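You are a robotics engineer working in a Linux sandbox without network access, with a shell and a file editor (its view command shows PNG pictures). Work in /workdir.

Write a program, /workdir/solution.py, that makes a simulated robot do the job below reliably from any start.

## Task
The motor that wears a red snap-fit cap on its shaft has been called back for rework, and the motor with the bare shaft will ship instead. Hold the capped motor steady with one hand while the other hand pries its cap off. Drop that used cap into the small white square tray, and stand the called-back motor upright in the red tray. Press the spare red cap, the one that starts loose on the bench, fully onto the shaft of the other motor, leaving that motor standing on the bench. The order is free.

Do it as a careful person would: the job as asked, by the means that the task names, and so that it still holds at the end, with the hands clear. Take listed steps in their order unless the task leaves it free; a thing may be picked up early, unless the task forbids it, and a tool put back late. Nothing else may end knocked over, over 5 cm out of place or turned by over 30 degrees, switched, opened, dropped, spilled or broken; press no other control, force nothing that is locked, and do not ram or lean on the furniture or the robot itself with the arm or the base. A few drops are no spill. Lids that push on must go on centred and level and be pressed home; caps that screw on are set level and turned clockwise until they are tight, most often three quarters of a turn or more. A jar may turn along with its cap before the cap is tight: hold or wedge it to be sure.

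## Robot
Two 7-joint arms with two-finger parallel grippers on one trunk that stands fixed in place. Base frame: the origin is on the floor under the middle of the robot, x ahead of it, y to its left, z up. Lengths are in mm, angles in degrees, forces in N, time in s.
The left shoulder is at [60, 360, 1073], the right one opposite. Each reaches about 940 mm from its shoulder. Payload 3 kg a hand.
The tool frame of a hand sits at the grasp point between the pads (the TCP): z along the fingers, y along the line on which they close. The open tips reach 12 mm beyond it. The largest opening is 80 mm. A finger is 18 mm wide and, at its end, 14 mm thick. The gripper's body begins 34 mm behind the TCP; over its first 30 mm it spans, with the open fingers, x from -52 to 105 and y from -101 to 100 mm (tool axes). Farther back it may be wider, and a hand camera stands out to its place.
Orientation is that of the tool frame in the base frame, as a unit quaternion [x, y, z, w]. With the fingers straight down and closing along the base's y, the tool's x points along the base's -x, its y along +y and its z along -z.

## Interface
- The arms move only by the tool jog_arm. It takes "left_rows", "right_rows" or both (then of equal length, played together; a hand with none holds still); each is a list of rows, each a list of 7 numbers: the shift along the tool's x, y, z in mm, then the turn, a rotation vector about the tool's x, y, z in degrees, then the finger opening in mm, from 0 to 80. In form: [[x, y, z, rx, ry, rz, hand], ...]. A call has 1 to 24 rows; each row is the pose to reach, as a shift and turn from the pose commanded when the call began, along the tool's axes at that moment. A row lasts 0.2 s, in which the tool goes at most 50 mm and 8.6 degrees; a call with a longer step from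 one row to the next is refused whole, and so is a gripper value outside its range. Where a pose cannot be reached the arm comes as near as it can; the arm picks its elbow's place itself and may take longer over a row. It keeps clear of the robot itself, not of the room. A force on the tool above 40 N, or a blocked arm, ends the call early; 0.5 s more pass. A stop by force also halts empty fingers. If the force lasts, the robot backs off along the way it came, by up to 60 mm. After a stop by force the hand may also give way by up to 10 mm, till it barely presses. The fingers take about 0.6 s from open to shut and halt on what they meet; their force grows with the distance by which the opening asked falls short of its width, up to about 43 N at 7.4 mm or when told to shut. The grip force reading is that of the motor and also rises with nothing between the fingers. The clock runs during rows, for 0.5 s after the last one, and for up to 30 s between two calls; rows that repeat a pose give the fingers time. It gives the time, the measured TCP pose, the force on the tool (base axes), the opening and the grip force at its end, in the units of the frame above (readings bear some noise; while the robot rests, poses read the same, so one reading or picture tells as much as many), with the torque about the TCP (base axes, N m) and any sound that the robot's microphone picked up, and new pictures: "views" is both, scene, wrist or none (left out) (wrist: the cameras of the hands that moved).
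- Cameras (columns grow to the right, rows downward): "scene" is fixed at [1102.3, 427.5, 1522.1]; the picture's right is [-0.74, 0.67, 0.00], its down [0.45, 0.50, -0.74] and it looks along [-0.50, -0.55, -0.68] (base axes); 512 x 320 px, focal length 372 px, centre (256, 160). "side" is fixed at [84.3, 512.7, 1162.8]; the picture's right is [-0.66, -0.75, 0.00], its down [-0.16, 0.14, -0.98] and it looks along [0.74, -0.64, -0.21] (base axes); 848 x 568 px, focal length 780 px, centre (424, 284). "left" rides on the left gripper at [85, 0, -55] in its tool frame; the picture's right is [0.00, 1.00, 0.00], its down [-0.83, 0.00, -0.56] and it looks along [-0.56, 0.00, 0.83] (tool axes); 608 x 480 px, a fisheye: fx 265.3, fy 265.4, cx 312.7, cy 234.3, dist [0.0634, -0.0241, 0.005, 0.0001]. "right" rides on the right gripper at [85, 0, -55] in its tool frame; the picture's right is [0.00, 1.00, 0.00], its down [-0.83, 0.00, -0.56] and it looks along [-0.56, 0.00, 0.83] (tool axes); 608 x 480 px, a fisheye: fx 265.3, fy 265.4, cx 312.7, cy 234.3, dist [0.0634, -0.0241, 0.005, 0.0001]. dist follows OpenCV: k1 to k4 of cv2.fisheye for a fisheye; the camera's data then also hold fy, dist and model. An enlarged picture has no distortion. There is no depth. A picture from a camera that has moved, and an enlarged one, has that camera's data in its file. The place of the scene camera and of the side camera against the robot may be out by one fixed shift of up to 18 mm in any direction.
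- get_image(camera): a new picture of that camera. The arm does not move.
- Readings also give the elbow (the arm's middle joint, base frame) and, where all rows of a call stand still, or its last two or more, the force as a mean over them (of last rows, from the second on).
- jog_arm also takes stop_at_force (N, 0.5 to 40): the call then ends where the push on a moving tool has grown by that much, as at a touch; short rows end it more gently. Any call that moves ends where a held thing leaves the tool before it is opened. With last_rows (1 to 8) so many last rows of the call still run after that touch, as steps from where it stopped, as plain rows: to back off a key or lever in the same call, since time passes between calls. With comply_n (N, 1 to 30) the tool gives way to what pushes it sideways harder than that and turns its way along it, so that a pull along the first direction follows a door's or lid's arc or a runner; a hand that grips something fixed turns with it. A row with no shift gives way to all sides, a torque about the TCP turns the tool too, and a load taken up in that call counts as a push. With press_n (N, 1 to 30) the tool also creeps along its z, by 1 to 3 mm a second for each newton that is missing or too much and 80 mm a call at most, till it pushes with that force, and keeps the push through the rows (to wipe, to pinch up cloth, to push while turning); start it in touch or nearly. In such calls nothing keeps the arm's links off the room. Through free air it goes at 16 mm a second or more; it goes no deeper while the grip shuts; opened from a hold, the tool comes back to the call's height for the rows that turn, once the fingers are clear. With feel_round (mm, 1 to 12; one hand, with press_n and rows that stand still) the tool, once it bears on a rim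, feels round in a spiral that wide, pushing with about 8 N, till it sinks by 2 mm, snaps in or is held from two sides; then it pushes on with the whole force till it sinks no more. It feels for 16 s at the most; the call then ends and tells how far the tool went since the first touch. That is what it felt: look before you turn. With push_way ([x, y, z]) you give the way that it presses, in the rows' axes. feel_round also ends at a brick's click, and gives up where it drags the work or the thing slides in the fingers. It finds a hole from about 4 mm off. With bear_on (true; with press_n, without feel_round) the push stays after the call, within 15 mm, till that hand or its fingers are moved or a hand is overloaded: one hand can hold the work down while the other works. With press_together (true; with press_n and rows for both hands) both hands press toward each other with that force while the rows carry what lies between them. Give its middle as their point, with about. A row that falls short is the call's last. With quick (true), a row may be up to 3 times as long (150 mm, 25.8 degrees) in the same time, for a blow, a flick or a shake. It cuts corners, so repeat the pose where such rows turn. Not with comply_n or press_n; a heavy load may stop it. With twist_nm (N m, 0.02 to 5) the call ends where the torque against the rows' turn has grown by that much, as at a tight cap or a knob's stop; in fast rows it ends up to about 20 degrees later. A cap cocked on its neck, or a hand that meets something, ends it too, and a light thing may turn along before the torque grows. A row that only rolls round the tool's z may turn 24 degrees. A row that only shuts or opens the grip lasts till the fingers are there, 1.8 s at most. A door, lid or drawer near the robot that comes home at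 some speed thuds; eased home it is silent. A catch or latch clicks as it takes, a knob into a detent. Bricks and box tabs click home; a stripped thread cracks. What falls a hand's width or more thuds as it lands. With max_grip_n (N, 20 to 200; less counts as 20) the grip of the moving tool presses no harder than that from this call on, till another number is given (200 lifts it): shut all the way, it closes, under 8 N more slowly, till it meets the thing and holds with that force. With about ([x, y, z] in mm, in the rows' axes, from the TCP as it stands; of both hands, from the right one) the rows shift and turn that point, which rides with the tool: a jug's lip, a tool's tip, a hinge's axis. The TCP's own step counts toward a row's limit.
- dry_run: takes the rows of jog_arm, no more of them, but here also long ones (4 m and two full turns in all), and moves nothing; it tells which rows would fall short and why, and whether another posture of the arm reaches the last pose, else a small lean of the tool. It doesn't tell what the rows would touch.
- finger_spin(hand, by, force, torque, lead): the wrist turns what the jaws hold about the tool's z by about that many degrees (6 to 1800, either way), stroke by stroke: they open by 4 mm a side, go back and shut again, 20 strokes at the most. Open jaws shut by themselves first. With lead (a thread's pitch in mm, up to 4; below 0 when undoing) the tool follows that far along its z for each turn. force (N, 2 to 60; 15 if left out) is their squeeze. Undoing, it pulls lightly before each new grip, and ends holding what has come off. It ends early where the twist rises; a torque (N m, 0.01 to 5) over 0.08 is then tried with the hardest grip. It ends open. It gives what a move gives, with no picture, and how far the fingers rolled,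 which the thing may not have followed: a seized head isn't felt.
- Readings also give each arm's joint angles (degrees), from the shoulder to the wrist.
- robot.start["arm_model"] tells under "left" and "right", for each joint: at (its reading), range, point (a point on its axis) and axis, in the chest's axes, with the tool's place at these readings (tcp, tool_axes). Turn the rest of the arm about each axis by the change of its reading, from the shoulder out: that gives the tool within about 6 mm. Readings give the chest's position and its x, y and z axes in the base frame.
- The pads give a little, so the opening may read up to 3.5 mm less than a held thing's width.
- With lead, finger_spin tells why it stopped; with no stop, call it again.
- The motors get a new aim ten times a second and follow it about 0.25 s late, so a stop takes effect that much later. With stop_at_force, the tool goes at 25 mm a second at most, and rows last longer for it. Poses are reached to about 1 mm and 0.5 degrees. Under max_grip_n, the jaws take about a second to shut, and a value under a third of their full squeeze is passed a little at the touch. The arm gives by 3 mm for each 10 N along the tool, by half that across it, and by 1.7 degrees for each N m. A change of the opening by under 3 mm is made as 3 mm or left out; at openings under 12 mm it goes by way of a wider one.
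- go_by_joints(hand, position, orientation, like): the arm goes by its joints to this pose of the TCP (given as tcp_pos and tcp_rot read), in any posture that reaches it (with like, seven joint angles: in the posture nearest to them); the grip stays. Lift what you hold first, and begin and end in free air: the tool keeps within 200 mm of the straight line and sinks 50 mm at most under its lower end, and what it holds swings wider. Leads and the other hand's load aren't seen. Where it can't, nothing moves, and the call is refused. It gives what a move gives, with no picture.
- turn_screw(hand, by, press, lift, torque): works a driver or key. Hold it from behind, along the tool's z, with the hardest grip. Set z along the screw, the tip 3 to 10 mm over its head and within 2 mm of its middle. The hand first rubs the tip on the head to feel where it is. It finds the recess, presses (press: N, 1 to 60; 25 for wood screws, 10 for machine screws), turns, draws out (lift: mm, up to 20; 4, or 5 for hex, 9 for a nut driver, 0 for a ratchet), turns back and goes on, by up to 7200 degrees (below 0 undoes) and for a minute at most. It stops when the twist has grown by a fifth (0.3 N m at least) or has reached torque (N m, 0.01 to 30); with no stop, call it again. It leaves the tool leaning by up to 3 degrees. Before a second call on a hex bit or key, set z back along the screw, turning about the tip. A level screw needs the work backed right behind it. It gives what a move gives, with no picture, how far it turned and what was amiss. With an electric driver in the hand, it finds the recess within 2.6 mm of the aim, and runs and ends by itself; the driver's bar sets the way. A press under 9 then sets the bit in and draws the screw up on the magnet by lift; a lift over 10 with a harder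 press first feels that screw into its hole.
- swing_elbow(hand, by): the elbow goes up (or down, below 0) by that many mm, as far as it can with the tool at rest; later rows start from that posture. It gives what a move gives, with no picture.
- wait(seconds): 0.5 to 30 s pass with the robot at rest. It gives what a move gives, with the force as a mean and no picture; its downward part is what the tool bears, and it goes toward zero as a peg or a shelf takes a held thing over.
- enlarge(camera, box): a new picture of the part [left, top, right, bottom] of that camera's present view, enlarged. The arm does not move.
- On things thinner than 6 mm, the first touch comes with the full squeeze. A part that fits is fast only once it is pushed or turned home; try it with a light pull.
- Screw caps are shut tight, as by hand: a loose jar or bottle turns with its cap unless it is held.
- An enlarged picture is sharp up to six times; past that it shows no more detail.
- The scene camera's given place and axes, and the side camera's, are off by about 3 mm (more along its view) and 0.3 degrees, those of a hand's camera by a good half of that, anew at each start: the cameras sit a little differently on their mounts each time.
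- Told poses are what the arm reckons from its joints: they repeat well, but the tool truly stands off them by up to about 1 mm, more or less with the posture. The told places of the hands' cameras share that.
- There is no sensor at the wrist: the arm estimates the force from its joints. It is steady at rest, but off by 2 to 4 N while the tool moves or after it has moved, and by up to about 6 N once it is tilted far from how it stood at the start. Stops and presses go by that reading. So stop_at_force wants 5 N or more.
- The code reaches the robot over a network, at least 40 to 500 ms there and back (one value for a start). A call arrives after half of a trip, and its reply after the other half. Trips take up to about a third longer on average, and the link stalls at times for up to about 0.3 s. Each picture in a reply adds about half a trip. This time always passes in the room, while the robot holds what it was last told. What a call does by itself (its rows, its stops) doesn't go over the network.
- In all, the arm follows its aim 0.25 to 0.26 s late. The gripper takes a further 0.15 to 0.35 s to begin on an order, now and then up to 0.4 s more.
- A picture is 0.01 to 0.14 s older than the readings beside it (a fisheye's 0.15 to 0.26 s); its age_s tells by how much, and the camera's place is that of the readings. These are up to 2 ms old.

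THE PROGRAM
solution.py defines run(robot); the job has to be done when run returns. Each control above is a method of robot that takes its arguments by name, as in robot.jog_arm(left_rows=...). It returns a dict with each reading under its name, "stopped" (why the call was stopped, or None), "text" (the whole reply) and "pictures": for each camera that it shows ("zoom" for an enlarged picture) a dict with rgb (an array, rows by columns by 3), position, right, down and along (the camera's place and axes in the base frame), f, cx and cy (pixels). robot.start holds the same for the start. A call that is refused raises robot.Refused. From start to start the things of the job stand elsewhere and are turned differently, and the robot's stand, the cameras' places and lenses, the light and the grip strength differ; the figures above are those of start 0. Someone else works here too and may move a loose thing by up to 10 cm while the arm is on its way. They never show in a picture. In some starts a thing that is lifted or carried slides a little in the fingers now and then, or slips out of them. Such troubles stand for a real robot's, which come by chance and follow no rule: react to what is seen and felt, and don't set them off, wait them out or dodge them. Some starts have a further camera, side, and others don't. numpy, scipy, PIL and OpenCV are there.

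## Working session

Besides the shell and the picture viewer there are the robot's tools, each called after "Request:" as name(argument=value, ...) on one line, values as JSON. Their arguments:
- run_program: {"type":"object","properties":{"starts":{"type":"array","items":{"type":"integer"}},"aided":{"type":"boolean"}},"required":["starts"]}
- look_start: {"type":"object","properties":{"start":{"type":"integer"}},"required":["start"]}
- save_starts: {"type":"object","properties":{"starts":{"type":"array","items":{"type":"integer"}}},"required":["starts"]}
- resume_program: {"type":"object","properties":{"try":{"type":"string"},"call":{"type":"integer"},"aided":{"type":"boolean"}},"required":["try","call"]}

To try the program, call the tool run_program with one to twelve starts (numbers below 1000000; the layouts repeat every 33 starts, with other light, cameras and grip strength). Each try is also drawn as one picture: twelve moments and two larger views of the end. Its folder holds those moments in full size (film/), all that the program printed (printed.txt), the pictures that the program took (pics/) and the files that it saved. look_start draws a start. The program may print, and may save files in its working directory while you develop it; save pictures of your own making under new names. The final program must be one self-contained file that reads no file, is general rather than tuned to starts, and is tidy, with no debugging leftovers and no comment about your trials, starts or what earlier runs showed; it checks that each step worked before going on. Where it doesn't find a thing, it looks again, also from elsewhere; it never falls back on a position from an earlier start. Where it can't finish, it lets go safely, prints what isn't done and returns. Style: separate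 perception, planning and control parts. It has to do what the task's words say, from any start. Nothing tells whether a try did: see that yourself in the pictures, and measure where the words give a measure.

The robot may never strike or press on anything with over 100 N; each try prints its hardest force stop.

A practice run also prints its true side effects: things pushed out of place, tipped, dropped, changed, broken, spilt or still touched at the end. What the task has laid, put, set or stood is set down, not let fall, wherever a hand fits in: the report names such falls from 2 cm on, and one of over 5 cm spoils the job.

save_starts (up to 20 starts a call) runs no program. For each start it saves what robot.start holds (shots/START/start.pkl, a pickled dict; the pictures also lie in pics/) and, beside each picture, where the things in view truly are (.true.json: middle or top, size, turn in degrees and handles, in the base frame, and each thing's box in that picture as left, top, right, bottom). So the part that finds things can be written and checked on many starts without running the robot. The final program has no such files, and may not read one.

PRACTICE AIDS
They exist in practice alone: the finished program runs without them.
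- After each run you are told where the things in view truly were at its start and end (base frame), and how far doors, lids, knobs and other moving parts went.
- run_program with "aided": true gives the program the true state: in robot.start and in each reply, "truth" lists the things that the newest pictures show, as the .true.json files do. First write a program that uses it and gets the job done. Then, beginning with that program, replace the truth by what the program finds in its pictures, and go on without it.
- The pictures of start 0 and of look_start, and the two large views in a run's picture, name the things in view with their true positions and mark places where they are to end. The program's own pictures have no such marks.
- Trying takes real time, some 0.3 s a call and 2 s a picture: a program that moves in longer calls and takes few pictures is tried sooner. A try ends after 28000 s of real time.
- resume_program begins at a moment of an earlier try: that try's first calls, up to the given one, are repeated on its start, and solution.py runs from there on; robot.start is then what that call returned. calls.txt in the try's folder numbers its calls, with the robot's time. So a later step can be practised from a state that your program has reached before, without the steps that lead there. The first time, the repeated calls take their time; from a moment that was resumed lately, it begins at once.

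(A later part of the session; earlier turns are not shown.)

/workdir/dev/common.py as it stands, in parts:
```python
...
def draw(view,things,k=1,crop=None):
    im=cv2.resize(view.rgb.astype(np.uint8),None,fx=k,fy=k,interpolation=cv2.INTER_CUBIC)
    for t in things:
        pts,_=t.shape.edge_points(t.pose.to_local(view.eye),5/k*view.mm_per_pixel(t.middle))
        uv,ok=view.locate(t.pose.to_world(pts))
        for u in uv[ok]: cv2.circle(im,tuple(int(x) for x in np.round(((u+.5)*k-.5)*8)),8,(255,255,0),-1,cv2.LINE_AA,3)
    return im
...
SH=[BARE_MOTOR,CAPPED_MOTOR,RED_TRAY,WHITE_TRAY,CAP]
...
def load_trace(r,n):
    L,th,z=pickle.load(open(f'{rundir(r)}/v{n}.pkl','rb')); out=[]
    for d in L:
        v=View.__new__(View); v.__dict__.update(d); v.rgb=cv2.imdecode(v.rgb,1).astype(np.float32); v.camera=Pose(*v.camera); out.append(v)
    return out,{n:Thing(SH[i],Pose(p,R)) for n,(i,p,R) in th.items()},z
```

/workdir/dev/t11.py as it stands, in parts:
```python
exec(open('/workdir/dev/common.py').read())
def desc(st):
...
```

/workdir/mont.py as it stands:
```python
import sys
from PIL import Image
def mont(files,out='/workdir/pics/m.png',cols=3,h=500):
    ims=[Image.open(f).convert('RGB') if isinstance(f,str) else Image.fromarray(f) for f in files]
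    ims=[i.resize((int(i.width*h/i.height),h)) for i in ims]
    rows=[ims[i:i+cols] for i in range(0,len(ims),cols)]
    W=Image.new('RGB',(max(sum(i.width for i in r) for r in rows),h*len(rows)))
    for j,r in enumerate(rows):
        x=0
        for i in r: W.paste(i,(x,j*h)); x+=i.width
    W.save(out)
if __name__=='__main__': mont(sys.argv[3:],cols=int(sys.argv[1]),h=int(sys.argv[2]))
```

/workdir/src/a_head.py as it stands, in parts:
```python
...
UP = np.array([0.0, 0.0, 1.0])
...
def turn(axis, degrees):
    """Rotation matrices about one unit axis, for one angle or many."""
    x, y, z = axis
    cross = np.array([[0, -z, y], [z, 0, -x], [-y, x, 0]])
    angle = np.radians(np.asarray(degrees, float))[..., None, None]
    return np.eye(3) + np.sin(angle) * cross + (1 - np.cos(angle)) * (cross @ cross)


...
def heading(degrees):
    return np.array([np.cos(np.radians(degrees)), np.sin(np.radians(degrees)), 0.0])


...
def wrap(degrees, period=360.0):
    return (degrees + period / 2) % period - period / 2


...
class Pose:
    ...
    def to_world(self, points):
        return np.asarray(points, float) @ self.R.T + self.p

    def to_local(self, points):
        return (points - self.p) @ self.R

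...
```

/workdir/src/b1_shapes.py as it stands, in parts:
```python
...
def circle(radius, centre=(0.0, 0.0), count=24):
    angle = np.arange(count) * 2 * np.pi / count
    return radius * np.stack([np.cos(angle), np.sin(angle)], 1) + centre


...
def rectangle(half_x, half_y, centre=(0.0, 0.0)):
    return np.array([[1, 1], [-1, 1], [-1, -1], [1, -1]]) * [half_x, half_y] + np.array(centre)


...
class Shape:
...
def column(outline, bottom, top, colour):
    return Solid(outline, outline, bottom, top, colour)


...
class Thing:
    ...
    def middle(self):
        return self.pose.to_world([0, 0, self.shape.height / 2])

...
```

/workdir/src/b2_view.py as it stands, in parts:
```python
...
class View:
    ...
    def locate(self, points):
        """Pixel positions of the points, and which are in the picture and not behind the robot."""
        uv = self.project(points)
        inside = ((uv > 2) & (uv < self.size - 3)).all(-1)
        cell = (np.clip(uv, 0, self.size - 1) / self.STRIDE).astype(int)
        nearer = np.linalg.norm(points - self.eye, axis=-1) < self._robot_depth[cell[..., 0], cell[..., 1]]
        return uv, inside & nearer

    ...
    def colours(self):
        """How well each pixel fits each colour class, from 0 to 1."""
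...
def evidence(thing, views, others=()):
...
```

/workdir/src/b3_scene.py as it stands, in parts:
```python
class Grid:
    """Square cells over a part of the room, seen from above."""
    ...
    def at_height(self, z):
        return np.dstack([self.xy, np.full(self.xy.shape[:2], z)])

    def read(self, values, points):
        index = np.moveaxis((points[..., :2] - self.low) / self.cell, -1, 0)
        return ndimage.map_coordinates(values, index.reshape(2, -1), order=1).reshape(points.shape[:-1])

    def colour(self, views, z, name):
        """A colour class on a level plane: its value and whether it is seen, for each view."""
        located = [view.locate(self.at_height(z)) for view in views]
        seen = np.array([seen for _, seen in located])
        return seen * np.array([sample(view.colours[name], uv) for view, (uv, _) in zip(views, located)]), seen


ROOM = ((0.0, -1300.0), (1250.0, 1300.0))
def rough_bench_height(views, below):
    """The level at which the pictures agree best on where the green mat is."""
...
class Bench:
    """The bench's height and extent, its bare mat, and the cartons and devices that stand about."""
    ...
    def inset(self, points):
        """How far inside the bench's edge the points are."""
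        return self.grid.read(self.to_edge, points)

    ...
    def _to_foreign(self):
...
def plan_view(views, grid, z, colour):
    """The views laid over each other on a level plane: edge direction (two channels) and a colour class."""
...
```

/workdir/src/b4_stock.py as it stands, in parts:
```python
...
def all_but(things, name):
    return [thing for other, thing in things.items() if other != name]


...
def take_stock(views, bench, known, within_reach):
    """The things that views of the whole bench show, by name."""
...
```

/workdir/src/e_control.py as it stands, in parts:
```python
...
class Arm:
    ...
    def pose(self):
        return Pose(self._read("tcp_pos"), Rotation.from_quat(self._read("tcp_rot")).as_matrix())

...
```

View /workdir/pics/m.png

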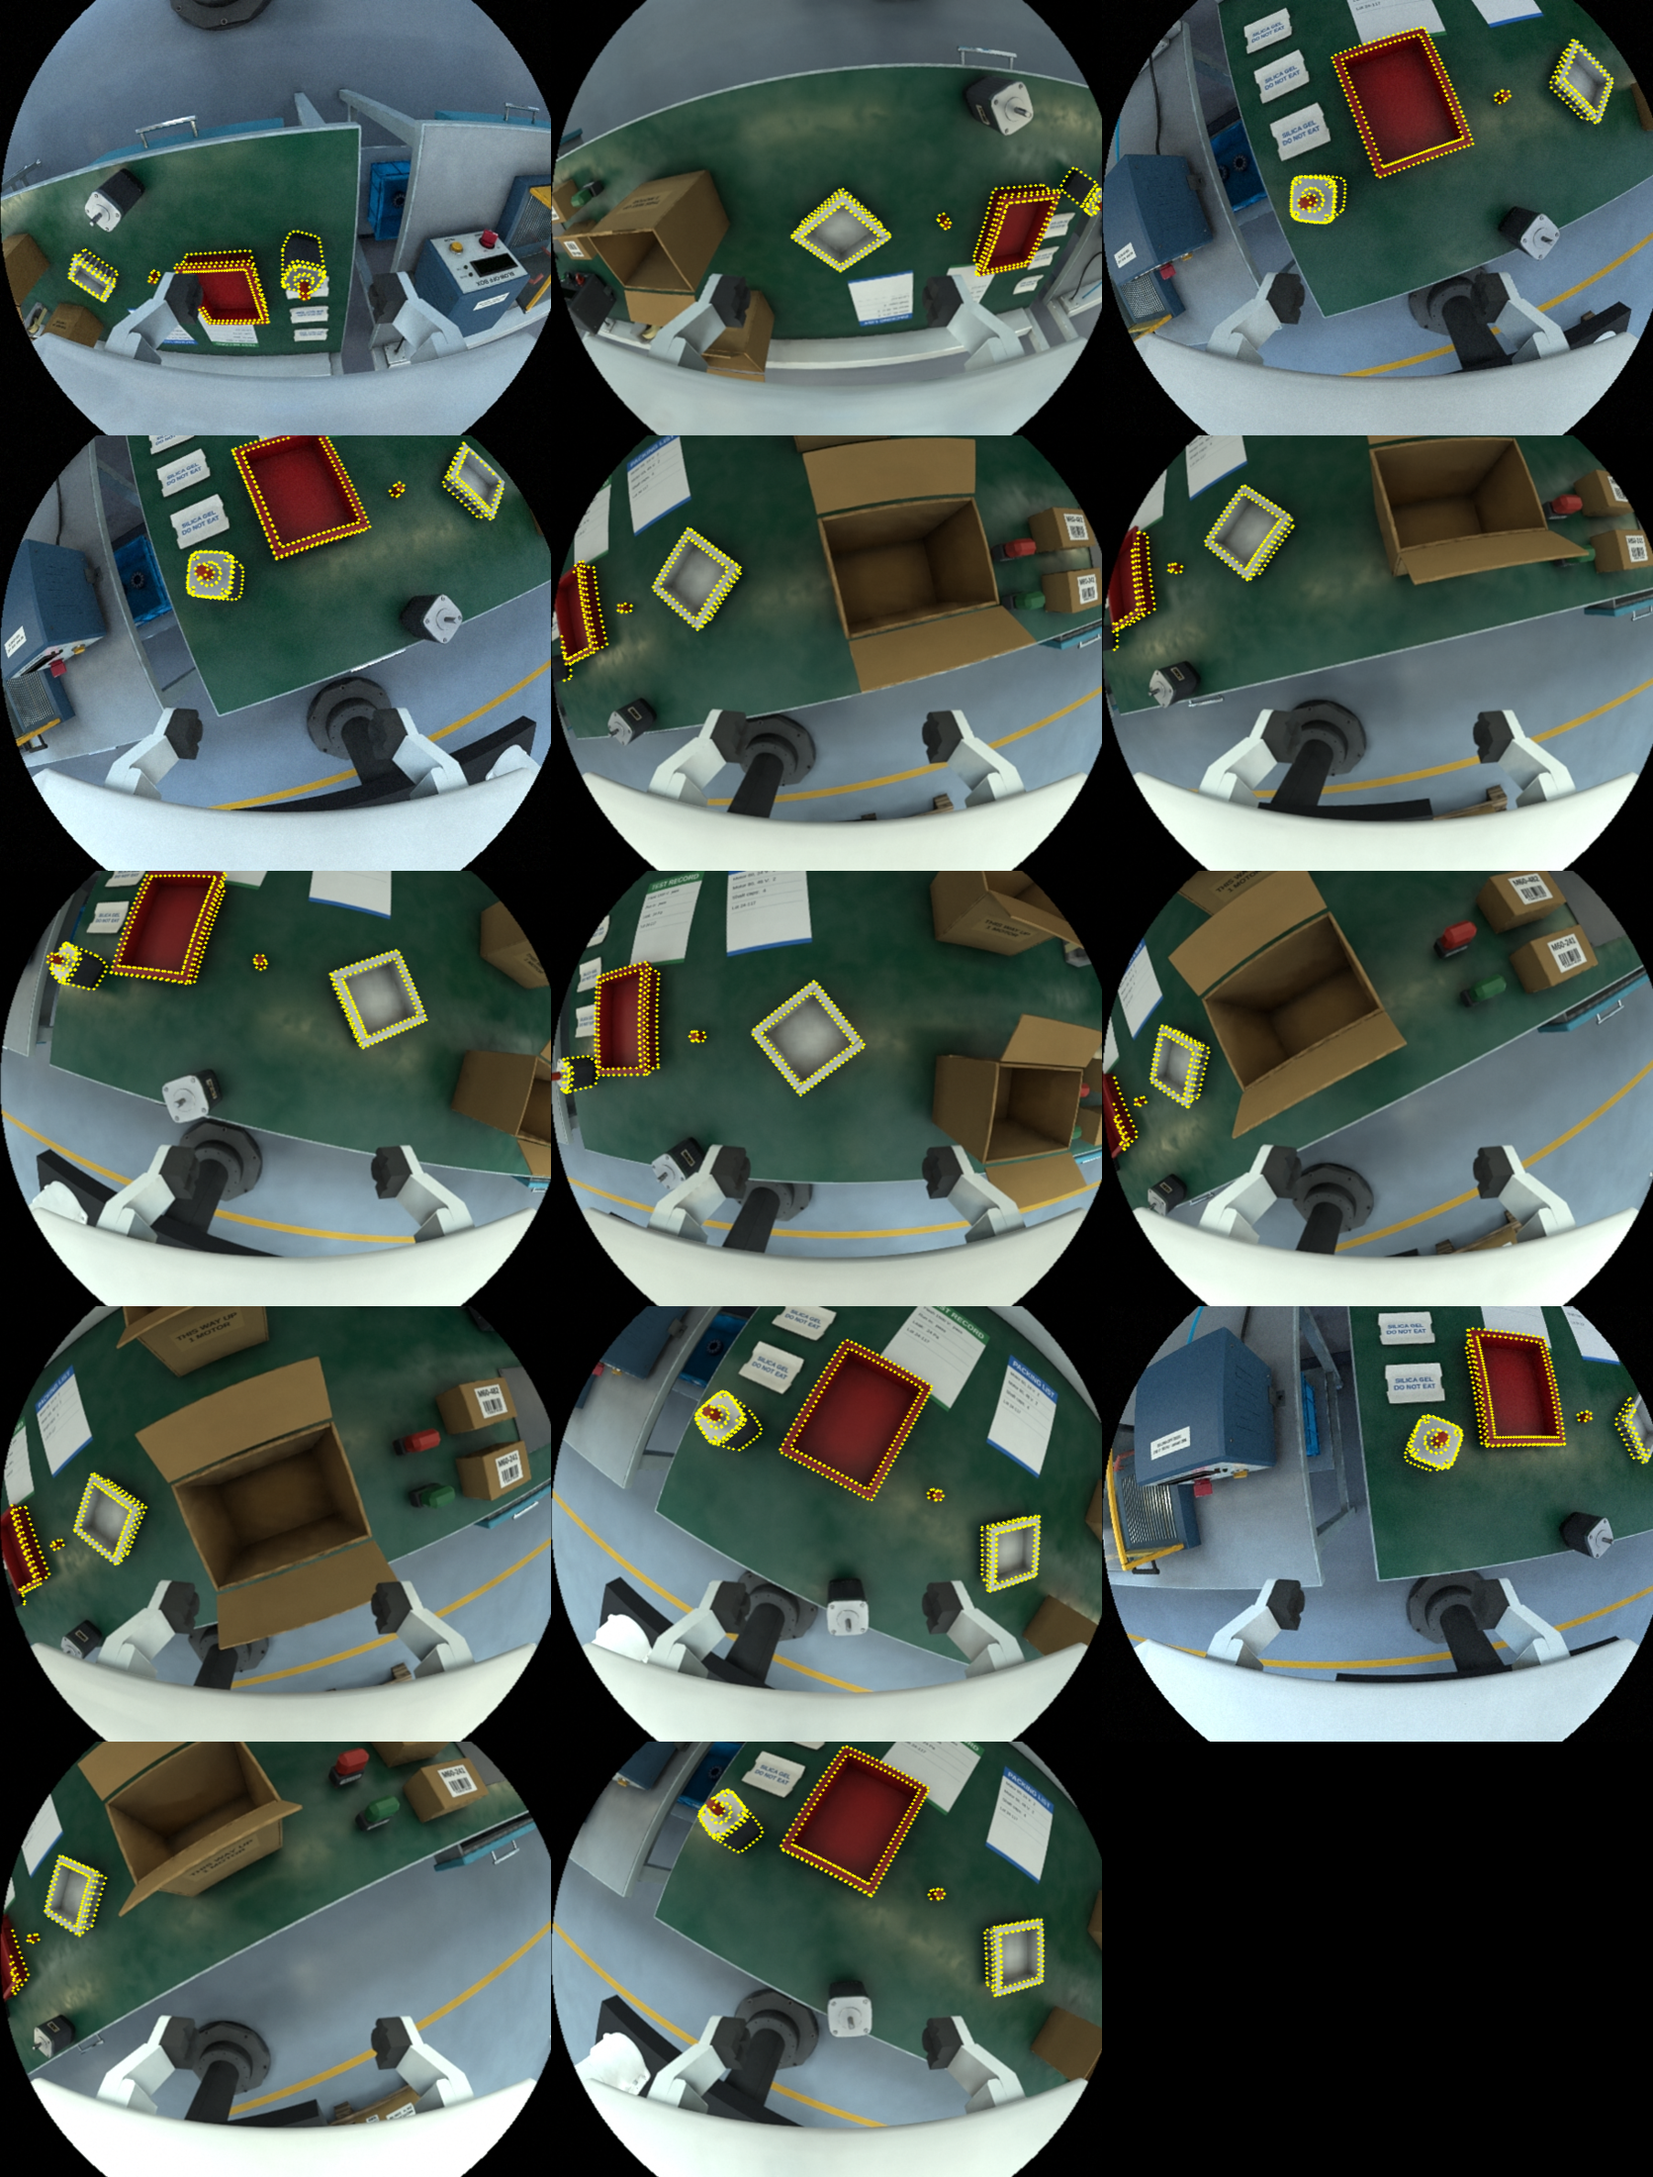

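```bash
cd /workdir && export OMP_NUM_THREADS=1 && cat > /tmp/a.py <<'E'
exec(open('/workdir/dev/common.py').read())
V,th,z=load_trace(111,1)
z0=rough_bench_height(V[:7],1000); print(z0,z)
b=Bench(V[:7],z0)
th=take_stock(V[:7],b,{},lambda p:True)
for n,t in th.items(): print(n,SH.index(t.shape),t.middle,t.upright,evidence(t,V[:7],all_but(th,n)))
from PIL import Image
out=[]
for s,n in ((107,15),(114,15),(119,18)):
    V,th,z=load_trace(s,n); out.append(draw(V[0],th.values()))
for s in (107,114):
    V,th,z=load_trace(s,1); out+=[V[0].rgb.astype(np.uint8),np.dstack([(V[0].colours['foreign']*255).astype(np.uint8)]*3)]
    f=sorted(glob.glob(f'runs/012_start{s}/film/*')); print(f); f=min(f,key=lambda x:abs(int(x.split('_')[-1][:-5])-113)); print(f); out.append(np.array(Image.open(f).convert('RGB')))
mont(out,cols=3,h=380)
E
python /tmp/a.py | cut -c1-200
```

```text
805.0 794.0926064896607
tray 2 [837.88 143.26 819.77] True Evidence(edges=np.float64(0.7444751002910064), colour=np.float64(0.9142812418515682), seen=np.float64(6.312988569036812))
rework 1 [725.97 294.82 838.03] True Evidence(edges=np.float64(0.8129682948954866), colour=np.float64(0.7797239838511546), seen=np.float64(5.1141349859730525))
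shipping 0 [596.47 -13.48 841.09] True Evidence(edges=np.float64(0.6214874595908388), colour=np.float64(0.6904402285095693), seen=np.float64(7.0))
cup 3 [ 824.99 -224.75  824.  ] True Evidence(edges=np.float64(0.5892832196247342), colour=np.float64(0.7852182737060845), seen=np.float64(6.907936507936508))
spare 4 [820.33 -31.58 807.26] True Evidence(edges=np.float64(0.9312246790817893), colour=np.float64(0.6723510936464391), seen=np.float64(7.0))
['runs/012_start107/film/00_0s.png', 'runs/012_start107/film/01_19s.png', 'runs/012_start107/film/02_61s.png', 'runs/012_start107/film/03_82s.png', 'runs/012_start107/film/04_102s.png', 'runs/012_star
runs/012_start107/film/05_121s.png
['runs/012_start114/film/00_0s.png', 'runs/012_start114/film/01_20s.png', 'runs/012_start114/film/02_45s.png', 'runs/012_start114/film/03_71s.png', 'runs/012_start114/film/04_92s.png', 'runs/012_start
runs/012_start114/film/05_110s.png
```

View /workdir/pics/m.png

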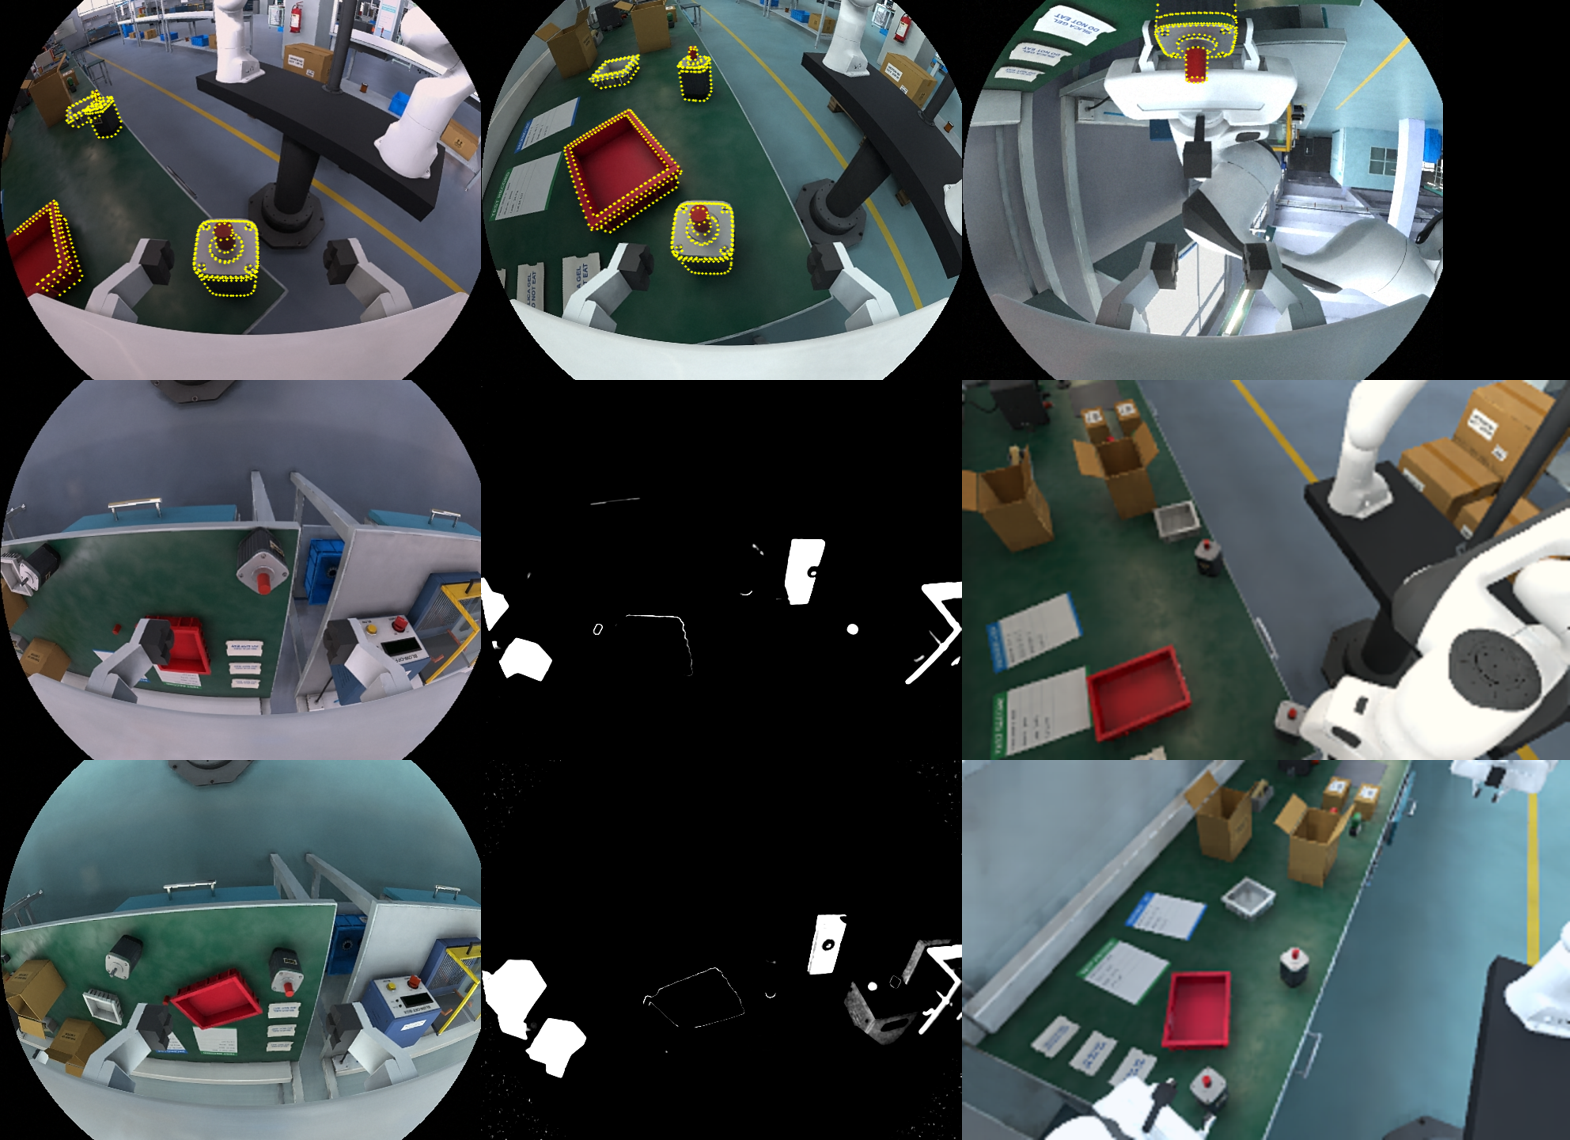

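```bash
cd /workdir && export OMP_NUM_THREADS=1 && cat > /tmp/a.py <<'E'
exec(open('/workdir/dev/common.py').read())
BT={107:(768,519),109:(842,436),111:(691,588),112:(730,600),119:(822,510)}
out=[]
for s in list(range(99,116))+[117,118,119]:
    V,th,z=load_trace(s,1); b=Bench(V,z)
    pts=b.grid.xy[b.to_edge>0].astype(np.float32); c,(w,h),a=cv2.minAreaRect(pts)
    if w>h: w,h,a=h,w,a+90
    a=wrap(a,180); ex,ey=heading(a),heading(a+90); corner=np.r_[c,z]-ex*w/2+ey*h/2
    F=Pose(corner,turn(UP,a))
    print(s,f'{w:.0f} {h:.0f} yaw{a:.1f}',corner,F.to_local(np.r_[BT[s],z]) if s in BT else '', 'rework',F.to_local(th.get('rework',th['shipping']).middle))
    if s in (111,112):
        box=Shape((column(rectangle(100,85,(280,235)),0,130,'any'),),((1,1,0,0,1),),(),1)
        for v in V:
            uv,ok=v.locate(F.to_world([[280,235,60]]))
            if ok[0] and len(out)<6: out.append(draw(v,[Thing(box,F)]))
mont(out,cols=3,h=440)
E
python /tmp/a.py | cut -c1-200
```

```text
99 620 1190 yaw0.0 [620.   310.   800.82]  rework [ 234.69 -133.91   42.73]
100 640 1060 yaw0.0 [600.   240.   806.18]  rework [279.68 -73.59  40.27]
101 698 1261 yaw4.8 [517.59 378.97 800.01]  rework [ 139.99 -210.98   41.46]
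102 694 1388 yaw-5.2 [572.87 301.56 788.75]  rework [ 136.05 -207.36   41.99]
103 703 1003 yaw38.7 [231.22 670.98 794.31]  rework [ 122.87 -304.23   41.62]
104 680 1350 yaw0.0 [560.   430.   792.06]  rework [ 163.38 -336.75   42.54]
105 689 1152 yaw-6.0 [627.34 229.75 805.63]  rework [118.26 -88.29  41.  ]
106 670 1220 yaw0.0 [570.   460.   802.47]  rework [ 154.25 -273.01   41.96]
107 670 1160 yaw0.0 [570.   320.   802.88] [198. 199.   0.] rework [ 20.31 -59.89  41.59]
108 666 1597 yaw-3.4 [632.28 328.69 790.33]  rework [ 220.23 -109.59   41.67]
109 701 1100 yaw-5.7 [609.8  268.02 792.13] [214.33 190.25   0.  ] rework [ 123.93 -235.04   41.14]
110 692 1536 yaw-6.3 [589.76 287.8  793.83]  rework [ 135.33 -243.65   42.  ]
111 711 1718 yaw6.3 [505.98 376.22 794.09] [207.28 190.05   0.  ] rework [ 210.34 -104.93   42.19]
112 695 1404 yaw4.4 [535.88 393.53 800.05] [209.38 190.97   0.  ] rework [ 143.82 -206.5    40.56]
113 640 1730 yaw0.0 [600.   440.   808.34]  rework [ 185.54 -118.48   41.11]
114 660 1170 yaw0.0 [580.   390.   808.78]  rework [ 133.92 -128.54   39.81]
115 696 1303 yaw-4.4 [542.35 700.59 806.18]  rework [  41.27 -282.     41.99]
117 694 1213 yaw-39.8 [ 634.92 -134.1   807.49]  rework [ 113.72 -258.54   41.6 ]
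118 680 1710 yaw0.0 [560.   410.   807.19]  rework [ 123.4  -199.9    41.89]
119 690 1030 yaw0.0 [550.   320.   799.75] [272. 190.   0.] rework [200.94 -84.11  42.67]
```

View /workdir/pics/m.png

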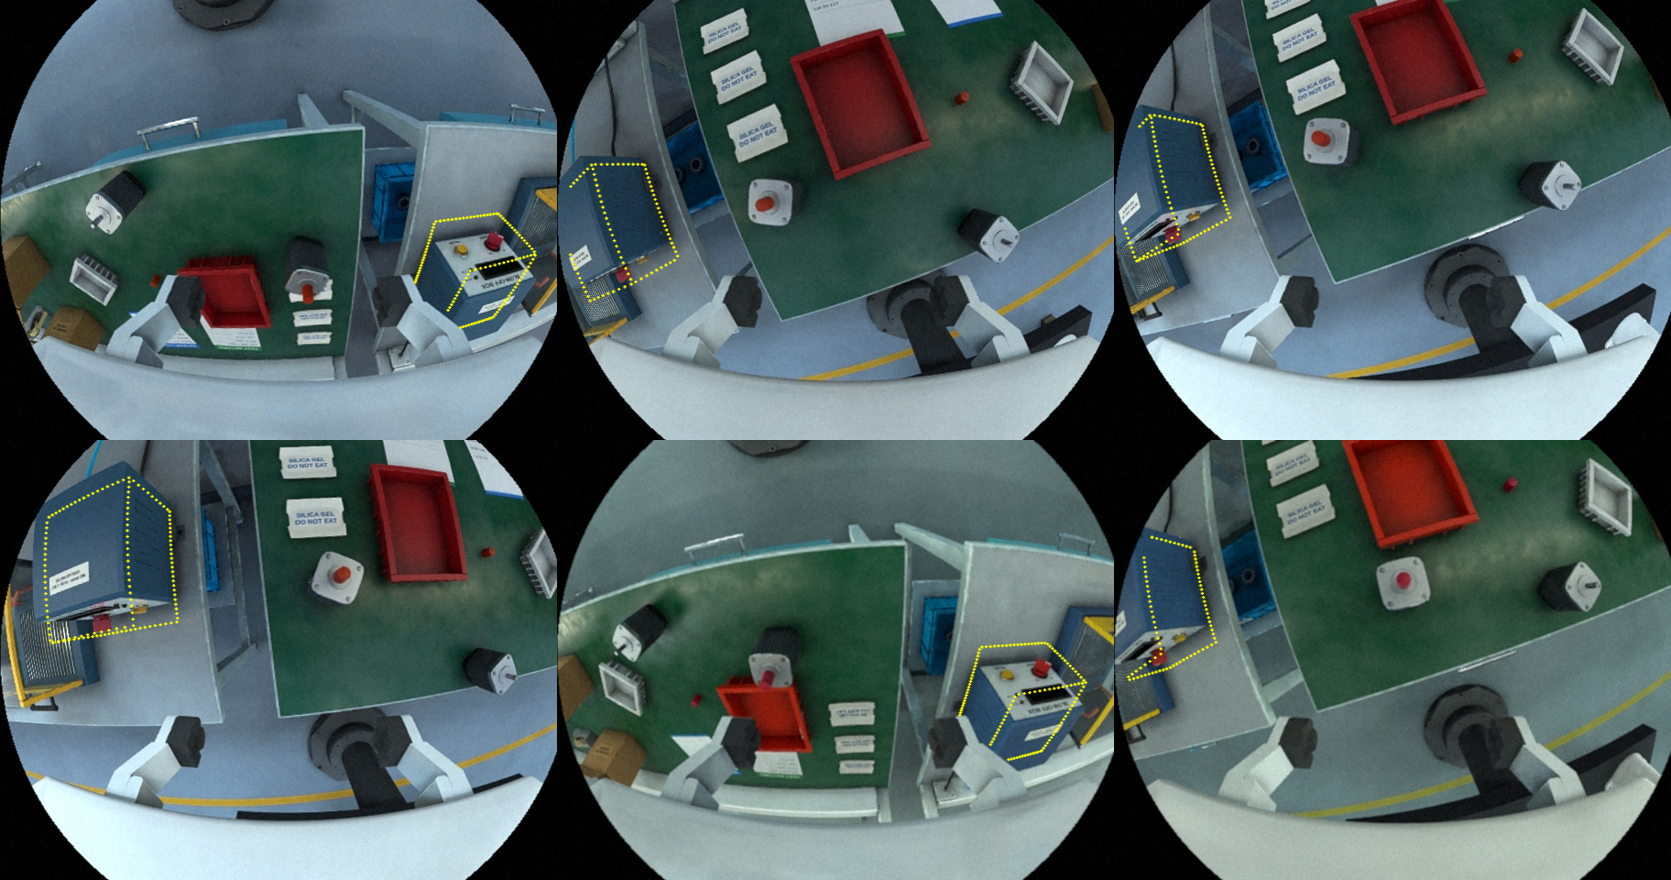

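```bash
cd /workdir && export OMP_NUM_THREADS=1 && cat > dev/hulls.py <<'E'
exec(open('/workdir/dev/common.py').read())
out=[]
for s in sys.argv[1:]:
    V,th,z=load_trace(*map(int,(s+'_1').split('_')[:2])); b=Bench(V,z)
    g,seen=b.grid.colour(V,z,'green'); share=g.sum(0)/np.maximum(seen.sum(0),1)
    im=np.zeros(share.shape+(3,),np.uint8); im[...,1]=share*160; im[b.to_edge>0,2]=130; im[b._to_foreign[...,8]<5,0]=200
    for t in th.values(): cv2.circle(im,tuple(int(v) for v in ((t.middle[:2]-b.grid.low)/10)[::-1]),1,(255,255,255),-1)
    cv2.putText(im,s,(2,12),0,0.4,(255,255,255)); out.append(im)
mont(out,cols=5,h=150)
E
python dev/hulls.py $(seq 99 115) 117 118 119 119_20 107_17 114_17 104_14 106_21
```

```text
(no output)
```

View /workdir/pics/m.png

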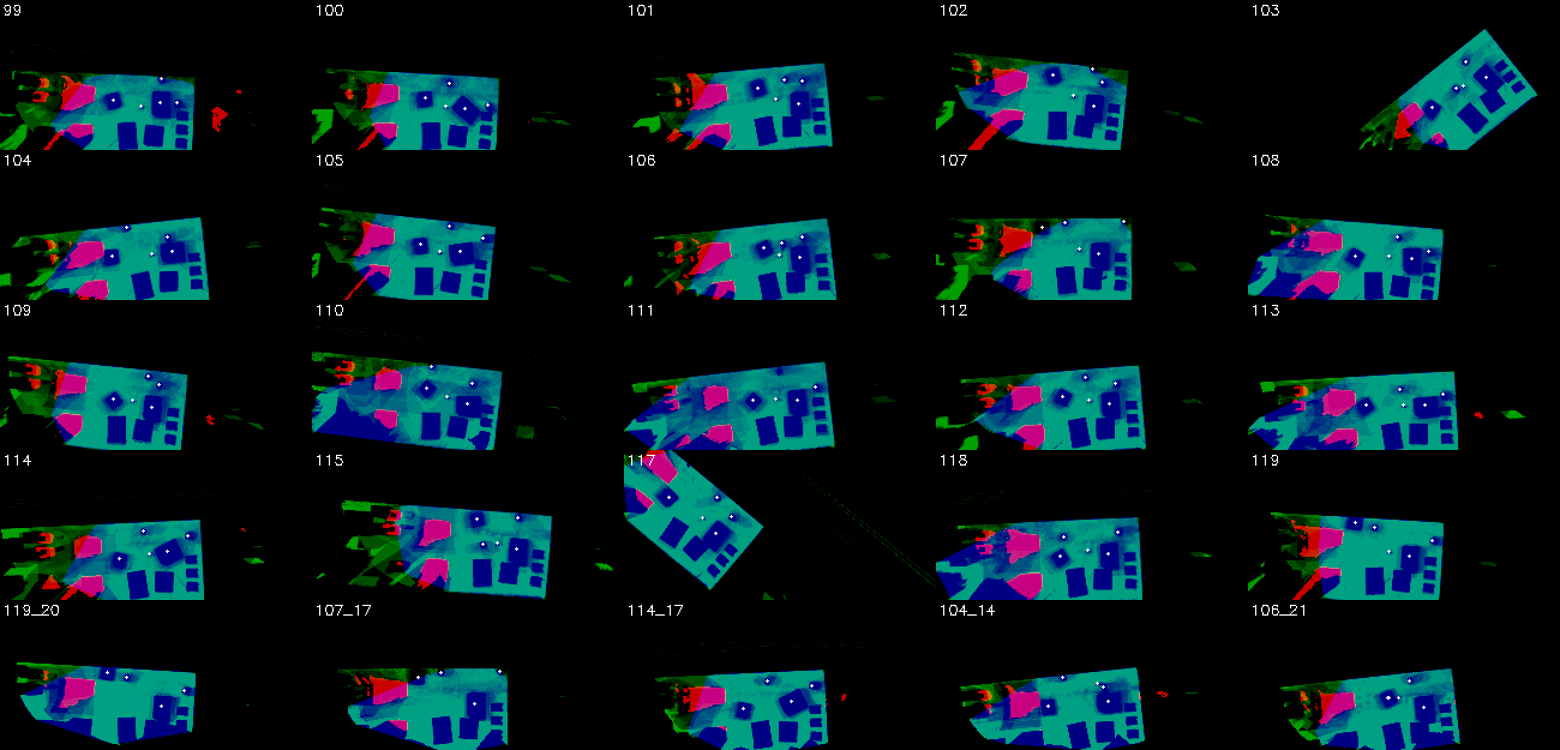

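```bash
cd /workdir && export OMP_NUM_THREADS=1 && cat > /tmp/a.py <<'E'
exec(open('/workdir/dev/common.py').read())
out=[]
V,th,z=load_trace(111,1)
F=Pose(np.array([506,376,z]),turn(UP,7))
box=Shape((column(rectangle(110,80,(305,235)),0,160,'any'),),((1,1,0,0,1),),(),1)
for v in V:
    uv,ok=v.locate(F.to_world([[280,235,60]]))
    if ok[0]:
        im=draw(v,[Thing(box,F)],2); u,w=(uv[0]*2).astype(int); out.append(im[max(w-220,0):w+220,max(u-200,0):u+200])
mont(out,cols=4,h=400)
E
python /tmp/a.py | cut -c1-200
cat > /tmp/b.py <<'E'
exec(open('/workdir/dev/common.py').read())
V,th,z=load_trace(111,1)
things={}; bz=805
for n in (7,8,11,14):
    feet = [thing.pose.p[2] for thing in things.values() if thing.upright and thing.pose.p[2] < bz + 30]
    for zz in ([np.median(feet)] if feet else [815,810,808,806,803]):
        b=Bench(V[:n],zz); bz=zz
        new=take_stock(V[:n],b,things,lambda p:True)
        print(n,zz,{k:(SH.index(t.shape),t.middle.round().tolist()) for k,t in new.items()})
    things=new
grid = Grid(*ROOM, 12.0)
for s in list(range(99,116))+[117,118,119]:
    V,th,z=load_trace(s,1); print(s,round(rough_bench_height(V[:7],z+200)-z),end='; ')
E
python /tmp/b.py | cut -c1-250
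```

```text
7 815 {'tray': (2, [826.0, 142.0, 838.0]), 'shipping': (0, [726.0, 291.0, 849.0]), 'cup': (3, [827.0, -227.0, 831.0])}
7 810 {'tray': (2, [827.0, 147.0, 830.0]), 'shipping': (0, [726.0, 293.0, 843.0]), 'cup': (3, [824.0, -225.0, 826.0])}
7 808 {'tray': (2, [828.0, 143.0, 829.0]), 'shipping': (0, [726.0, 294.0, 840.0]), 'cup': (3, [824.0, -225.0, 825.0])}
7 806 {'tray': (2, [838.0, 143.0, 820.0]), 'shipping': (0, [597.0, -14.0, 842.0]), 'cup': (3, [825.0, -225.0, 824.0]), 'spare': (4, [820.0, -32.0, 807.0])}
7 803 {'tray': (2, [838.0, 143.0, 819.0]), 'rework': (1, [726.0, 295.0, 838.0]), 'shipping': (0, [595.0, -13.0, 839.0]), 'cup': (3, [827.0, -225.0, 821.0]), 'spare': (4, [820.0, -32.0, 807.0])}
8 796.5818936256422 {'tray': (2, [840.0, 142.0, 816.0]), 'rework': (1, [726.0, 295.0, 837.0]), 'shipping': (0, [595.0, -12.0, 837.0]), 'cup': (3, [834.0, -224.0, 814.0]), 'spare': (4, [821.0, -32.0, 807.0])}
11 794.8273406158444 {'tray': (2, [840.0, 142.0, 816.0]), 'rework': (1, [727.0, 295.0, 836.0]), 'shipping': (0, [595.0, -12.0, 837.0]), 'cup': (3, [834.0, -225.0, 814.0]), 'spare': (4, [821.0, -32.0, 807.0])}
14 794.3348414243471 {'tray': (2, [840.0, 142.0, 816.0]), 'rework': (1, [727.0, 295.0, 836.0]), 'shipping': (0, [595.0, -12.0, 837.0]), 'cup': (3, [834.0, -225.0, 814.0]), 'spare': (4, [821.0, -32.0, 807.0])}
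99 5; 100 10; 101 5; 102 5; 103 5; 104 5; 105 5; 106 5; 107 5; 108 0; 109 5; 110 5; 111 15; 112 5; 113 5; 114 5; 115 5; 117 0; 118 10; 119 5; 
```

View /workdir/pics/m.png

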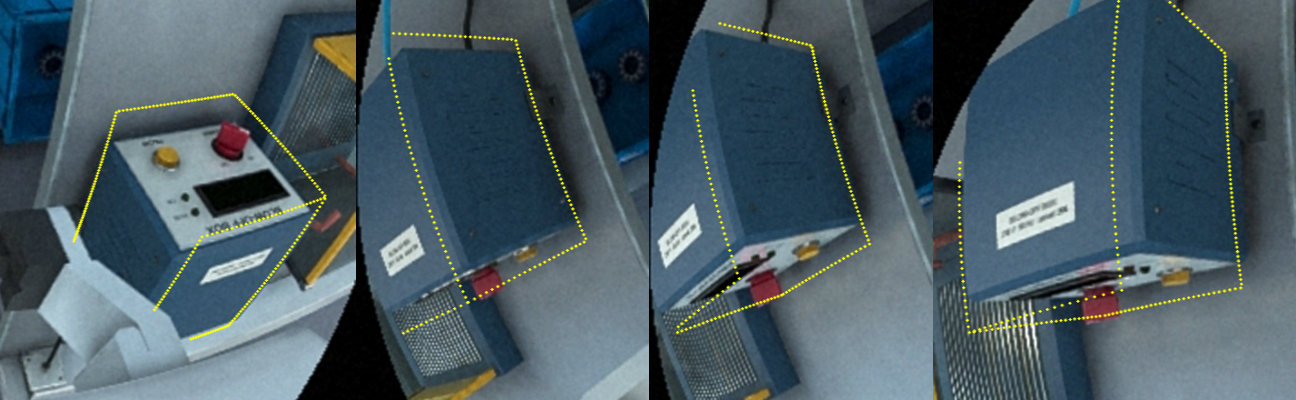

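```bash
cd /workdir && export OMP_NUM_THREADS=1 && cat > /tmp/b.py <<'E'
exec(open('/workdir/dev/common.py').read())
for s in list(range(99,116))+[117,118,119]:
    V,th,z=load_trace(s,1); V=V[:7]; t=time.time(); r=rough_bench_height(V,z+200); b=Bench(V,r)
    cells=b.grid.xy[b.to_edge>-30]; g=Grid(cells.min(0),cells.max(0),4.0); m=b.inset(g.at_height(0))>-30
    zs=r+np.arange(-26,13,2.0); e=np.array([np.sum(plan_view(V,g,zz,'green')[:2,m]**2) for zz in zs])
    print(s,round(r-z),round(zs[e.argmax()]-z,1),(e/e.max()*99).astype(int),round(time.time()-t))
E
python /tmp/b.py | cut -c1-250
```

```text
99 5 3.0 [63 66 69 72 76 81 85 89 93 96 98 98 99 98 96 94 92 90 88 87] 2
100 10 2.0 [73 76 78 81 84 88 92 95 97 99 98 98 96 95 93 91 90 89 88 87] 3
101 5 1.0 [65 67 70 73 76 80 83 88 92 96 97 99 98 96 95 93 92 90 89 88] 3
102 5 3.0 [58 59 61 63 65 68 71 75 81 87 92 97 99 98 97 95 94 92 90 89] 3
103 5 1.0 [65 67 70 73 76 78 82 86 91 95 97 99 98 96 93 91 88 85 83 82] 4
104 5 1.0 [76 78 81 83 85 88 90 93 96 97 98 99 98 97 96 95 94 94 94 94] 3
105 5 -1.0 [69 71 74 77 80 83 87 91 94 97 99 98 97 95 93 91 89 88 87 87] 3
106 5 1.0 [70 72 74 75 78 81 84 87 91 94 97 99 98 97 95 93 92 91 90 90] 3
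107 5 3.0 [72 74 76 78 80 82 84 87 91 94 97 98 99 97 95 94 95 96 96 97] 3
108 0 0.0 [74 75 77 79 81 83 85 87 90 92 94 97 98 99 98 96 96 95 94 92] 3
109 5 1.0 [73 75 77 79 81 84 86 89 93 96 98 99 98 98 97 96 95 95 95 95] 3
110 5 1.0 [77 78 79 81 82 84 86 89 92 96 98 99 97 96 94 94 93 92 92 91] 3
111 15 3.0 [85 87 89 91 94 96 98 99 98 98 98 98 98 97 96 96 96 95 95 96] 3
112 5 3.0 [76 78 79 81 84 86 88 91 94 96 98 98 99 98 97 96 95 94 93 92] 3
113 5 1.0 [78 80 81 83 85 87 89 91 94 96 98 99 98 97 95 93 92 91 88 88] 3
114 5 -1.0 [69 71 73 76 79 82 85 88 93 96 99 98 97 95 92 90 87 85 84 84] 3
115 5 1.0 [65 66 68 70 72 75 78 82 87 92 96 99 98 97 95 93 91 90 89 88] 3
117 0 0.0 [58 60 62 65 68 70 73 77 81 85 90 94 97 99 98 96 93 90 87 84] 4
118 10 2.0 [82 84 86 88 90 93 95 98 98 99 98 97 96 95 95 95 94 94 94 95] 4
119 5 3.0 [73 75 77 79 81 83 85 88 92 95 97 98 99 98 97 97 96 96 95 95] 3
```

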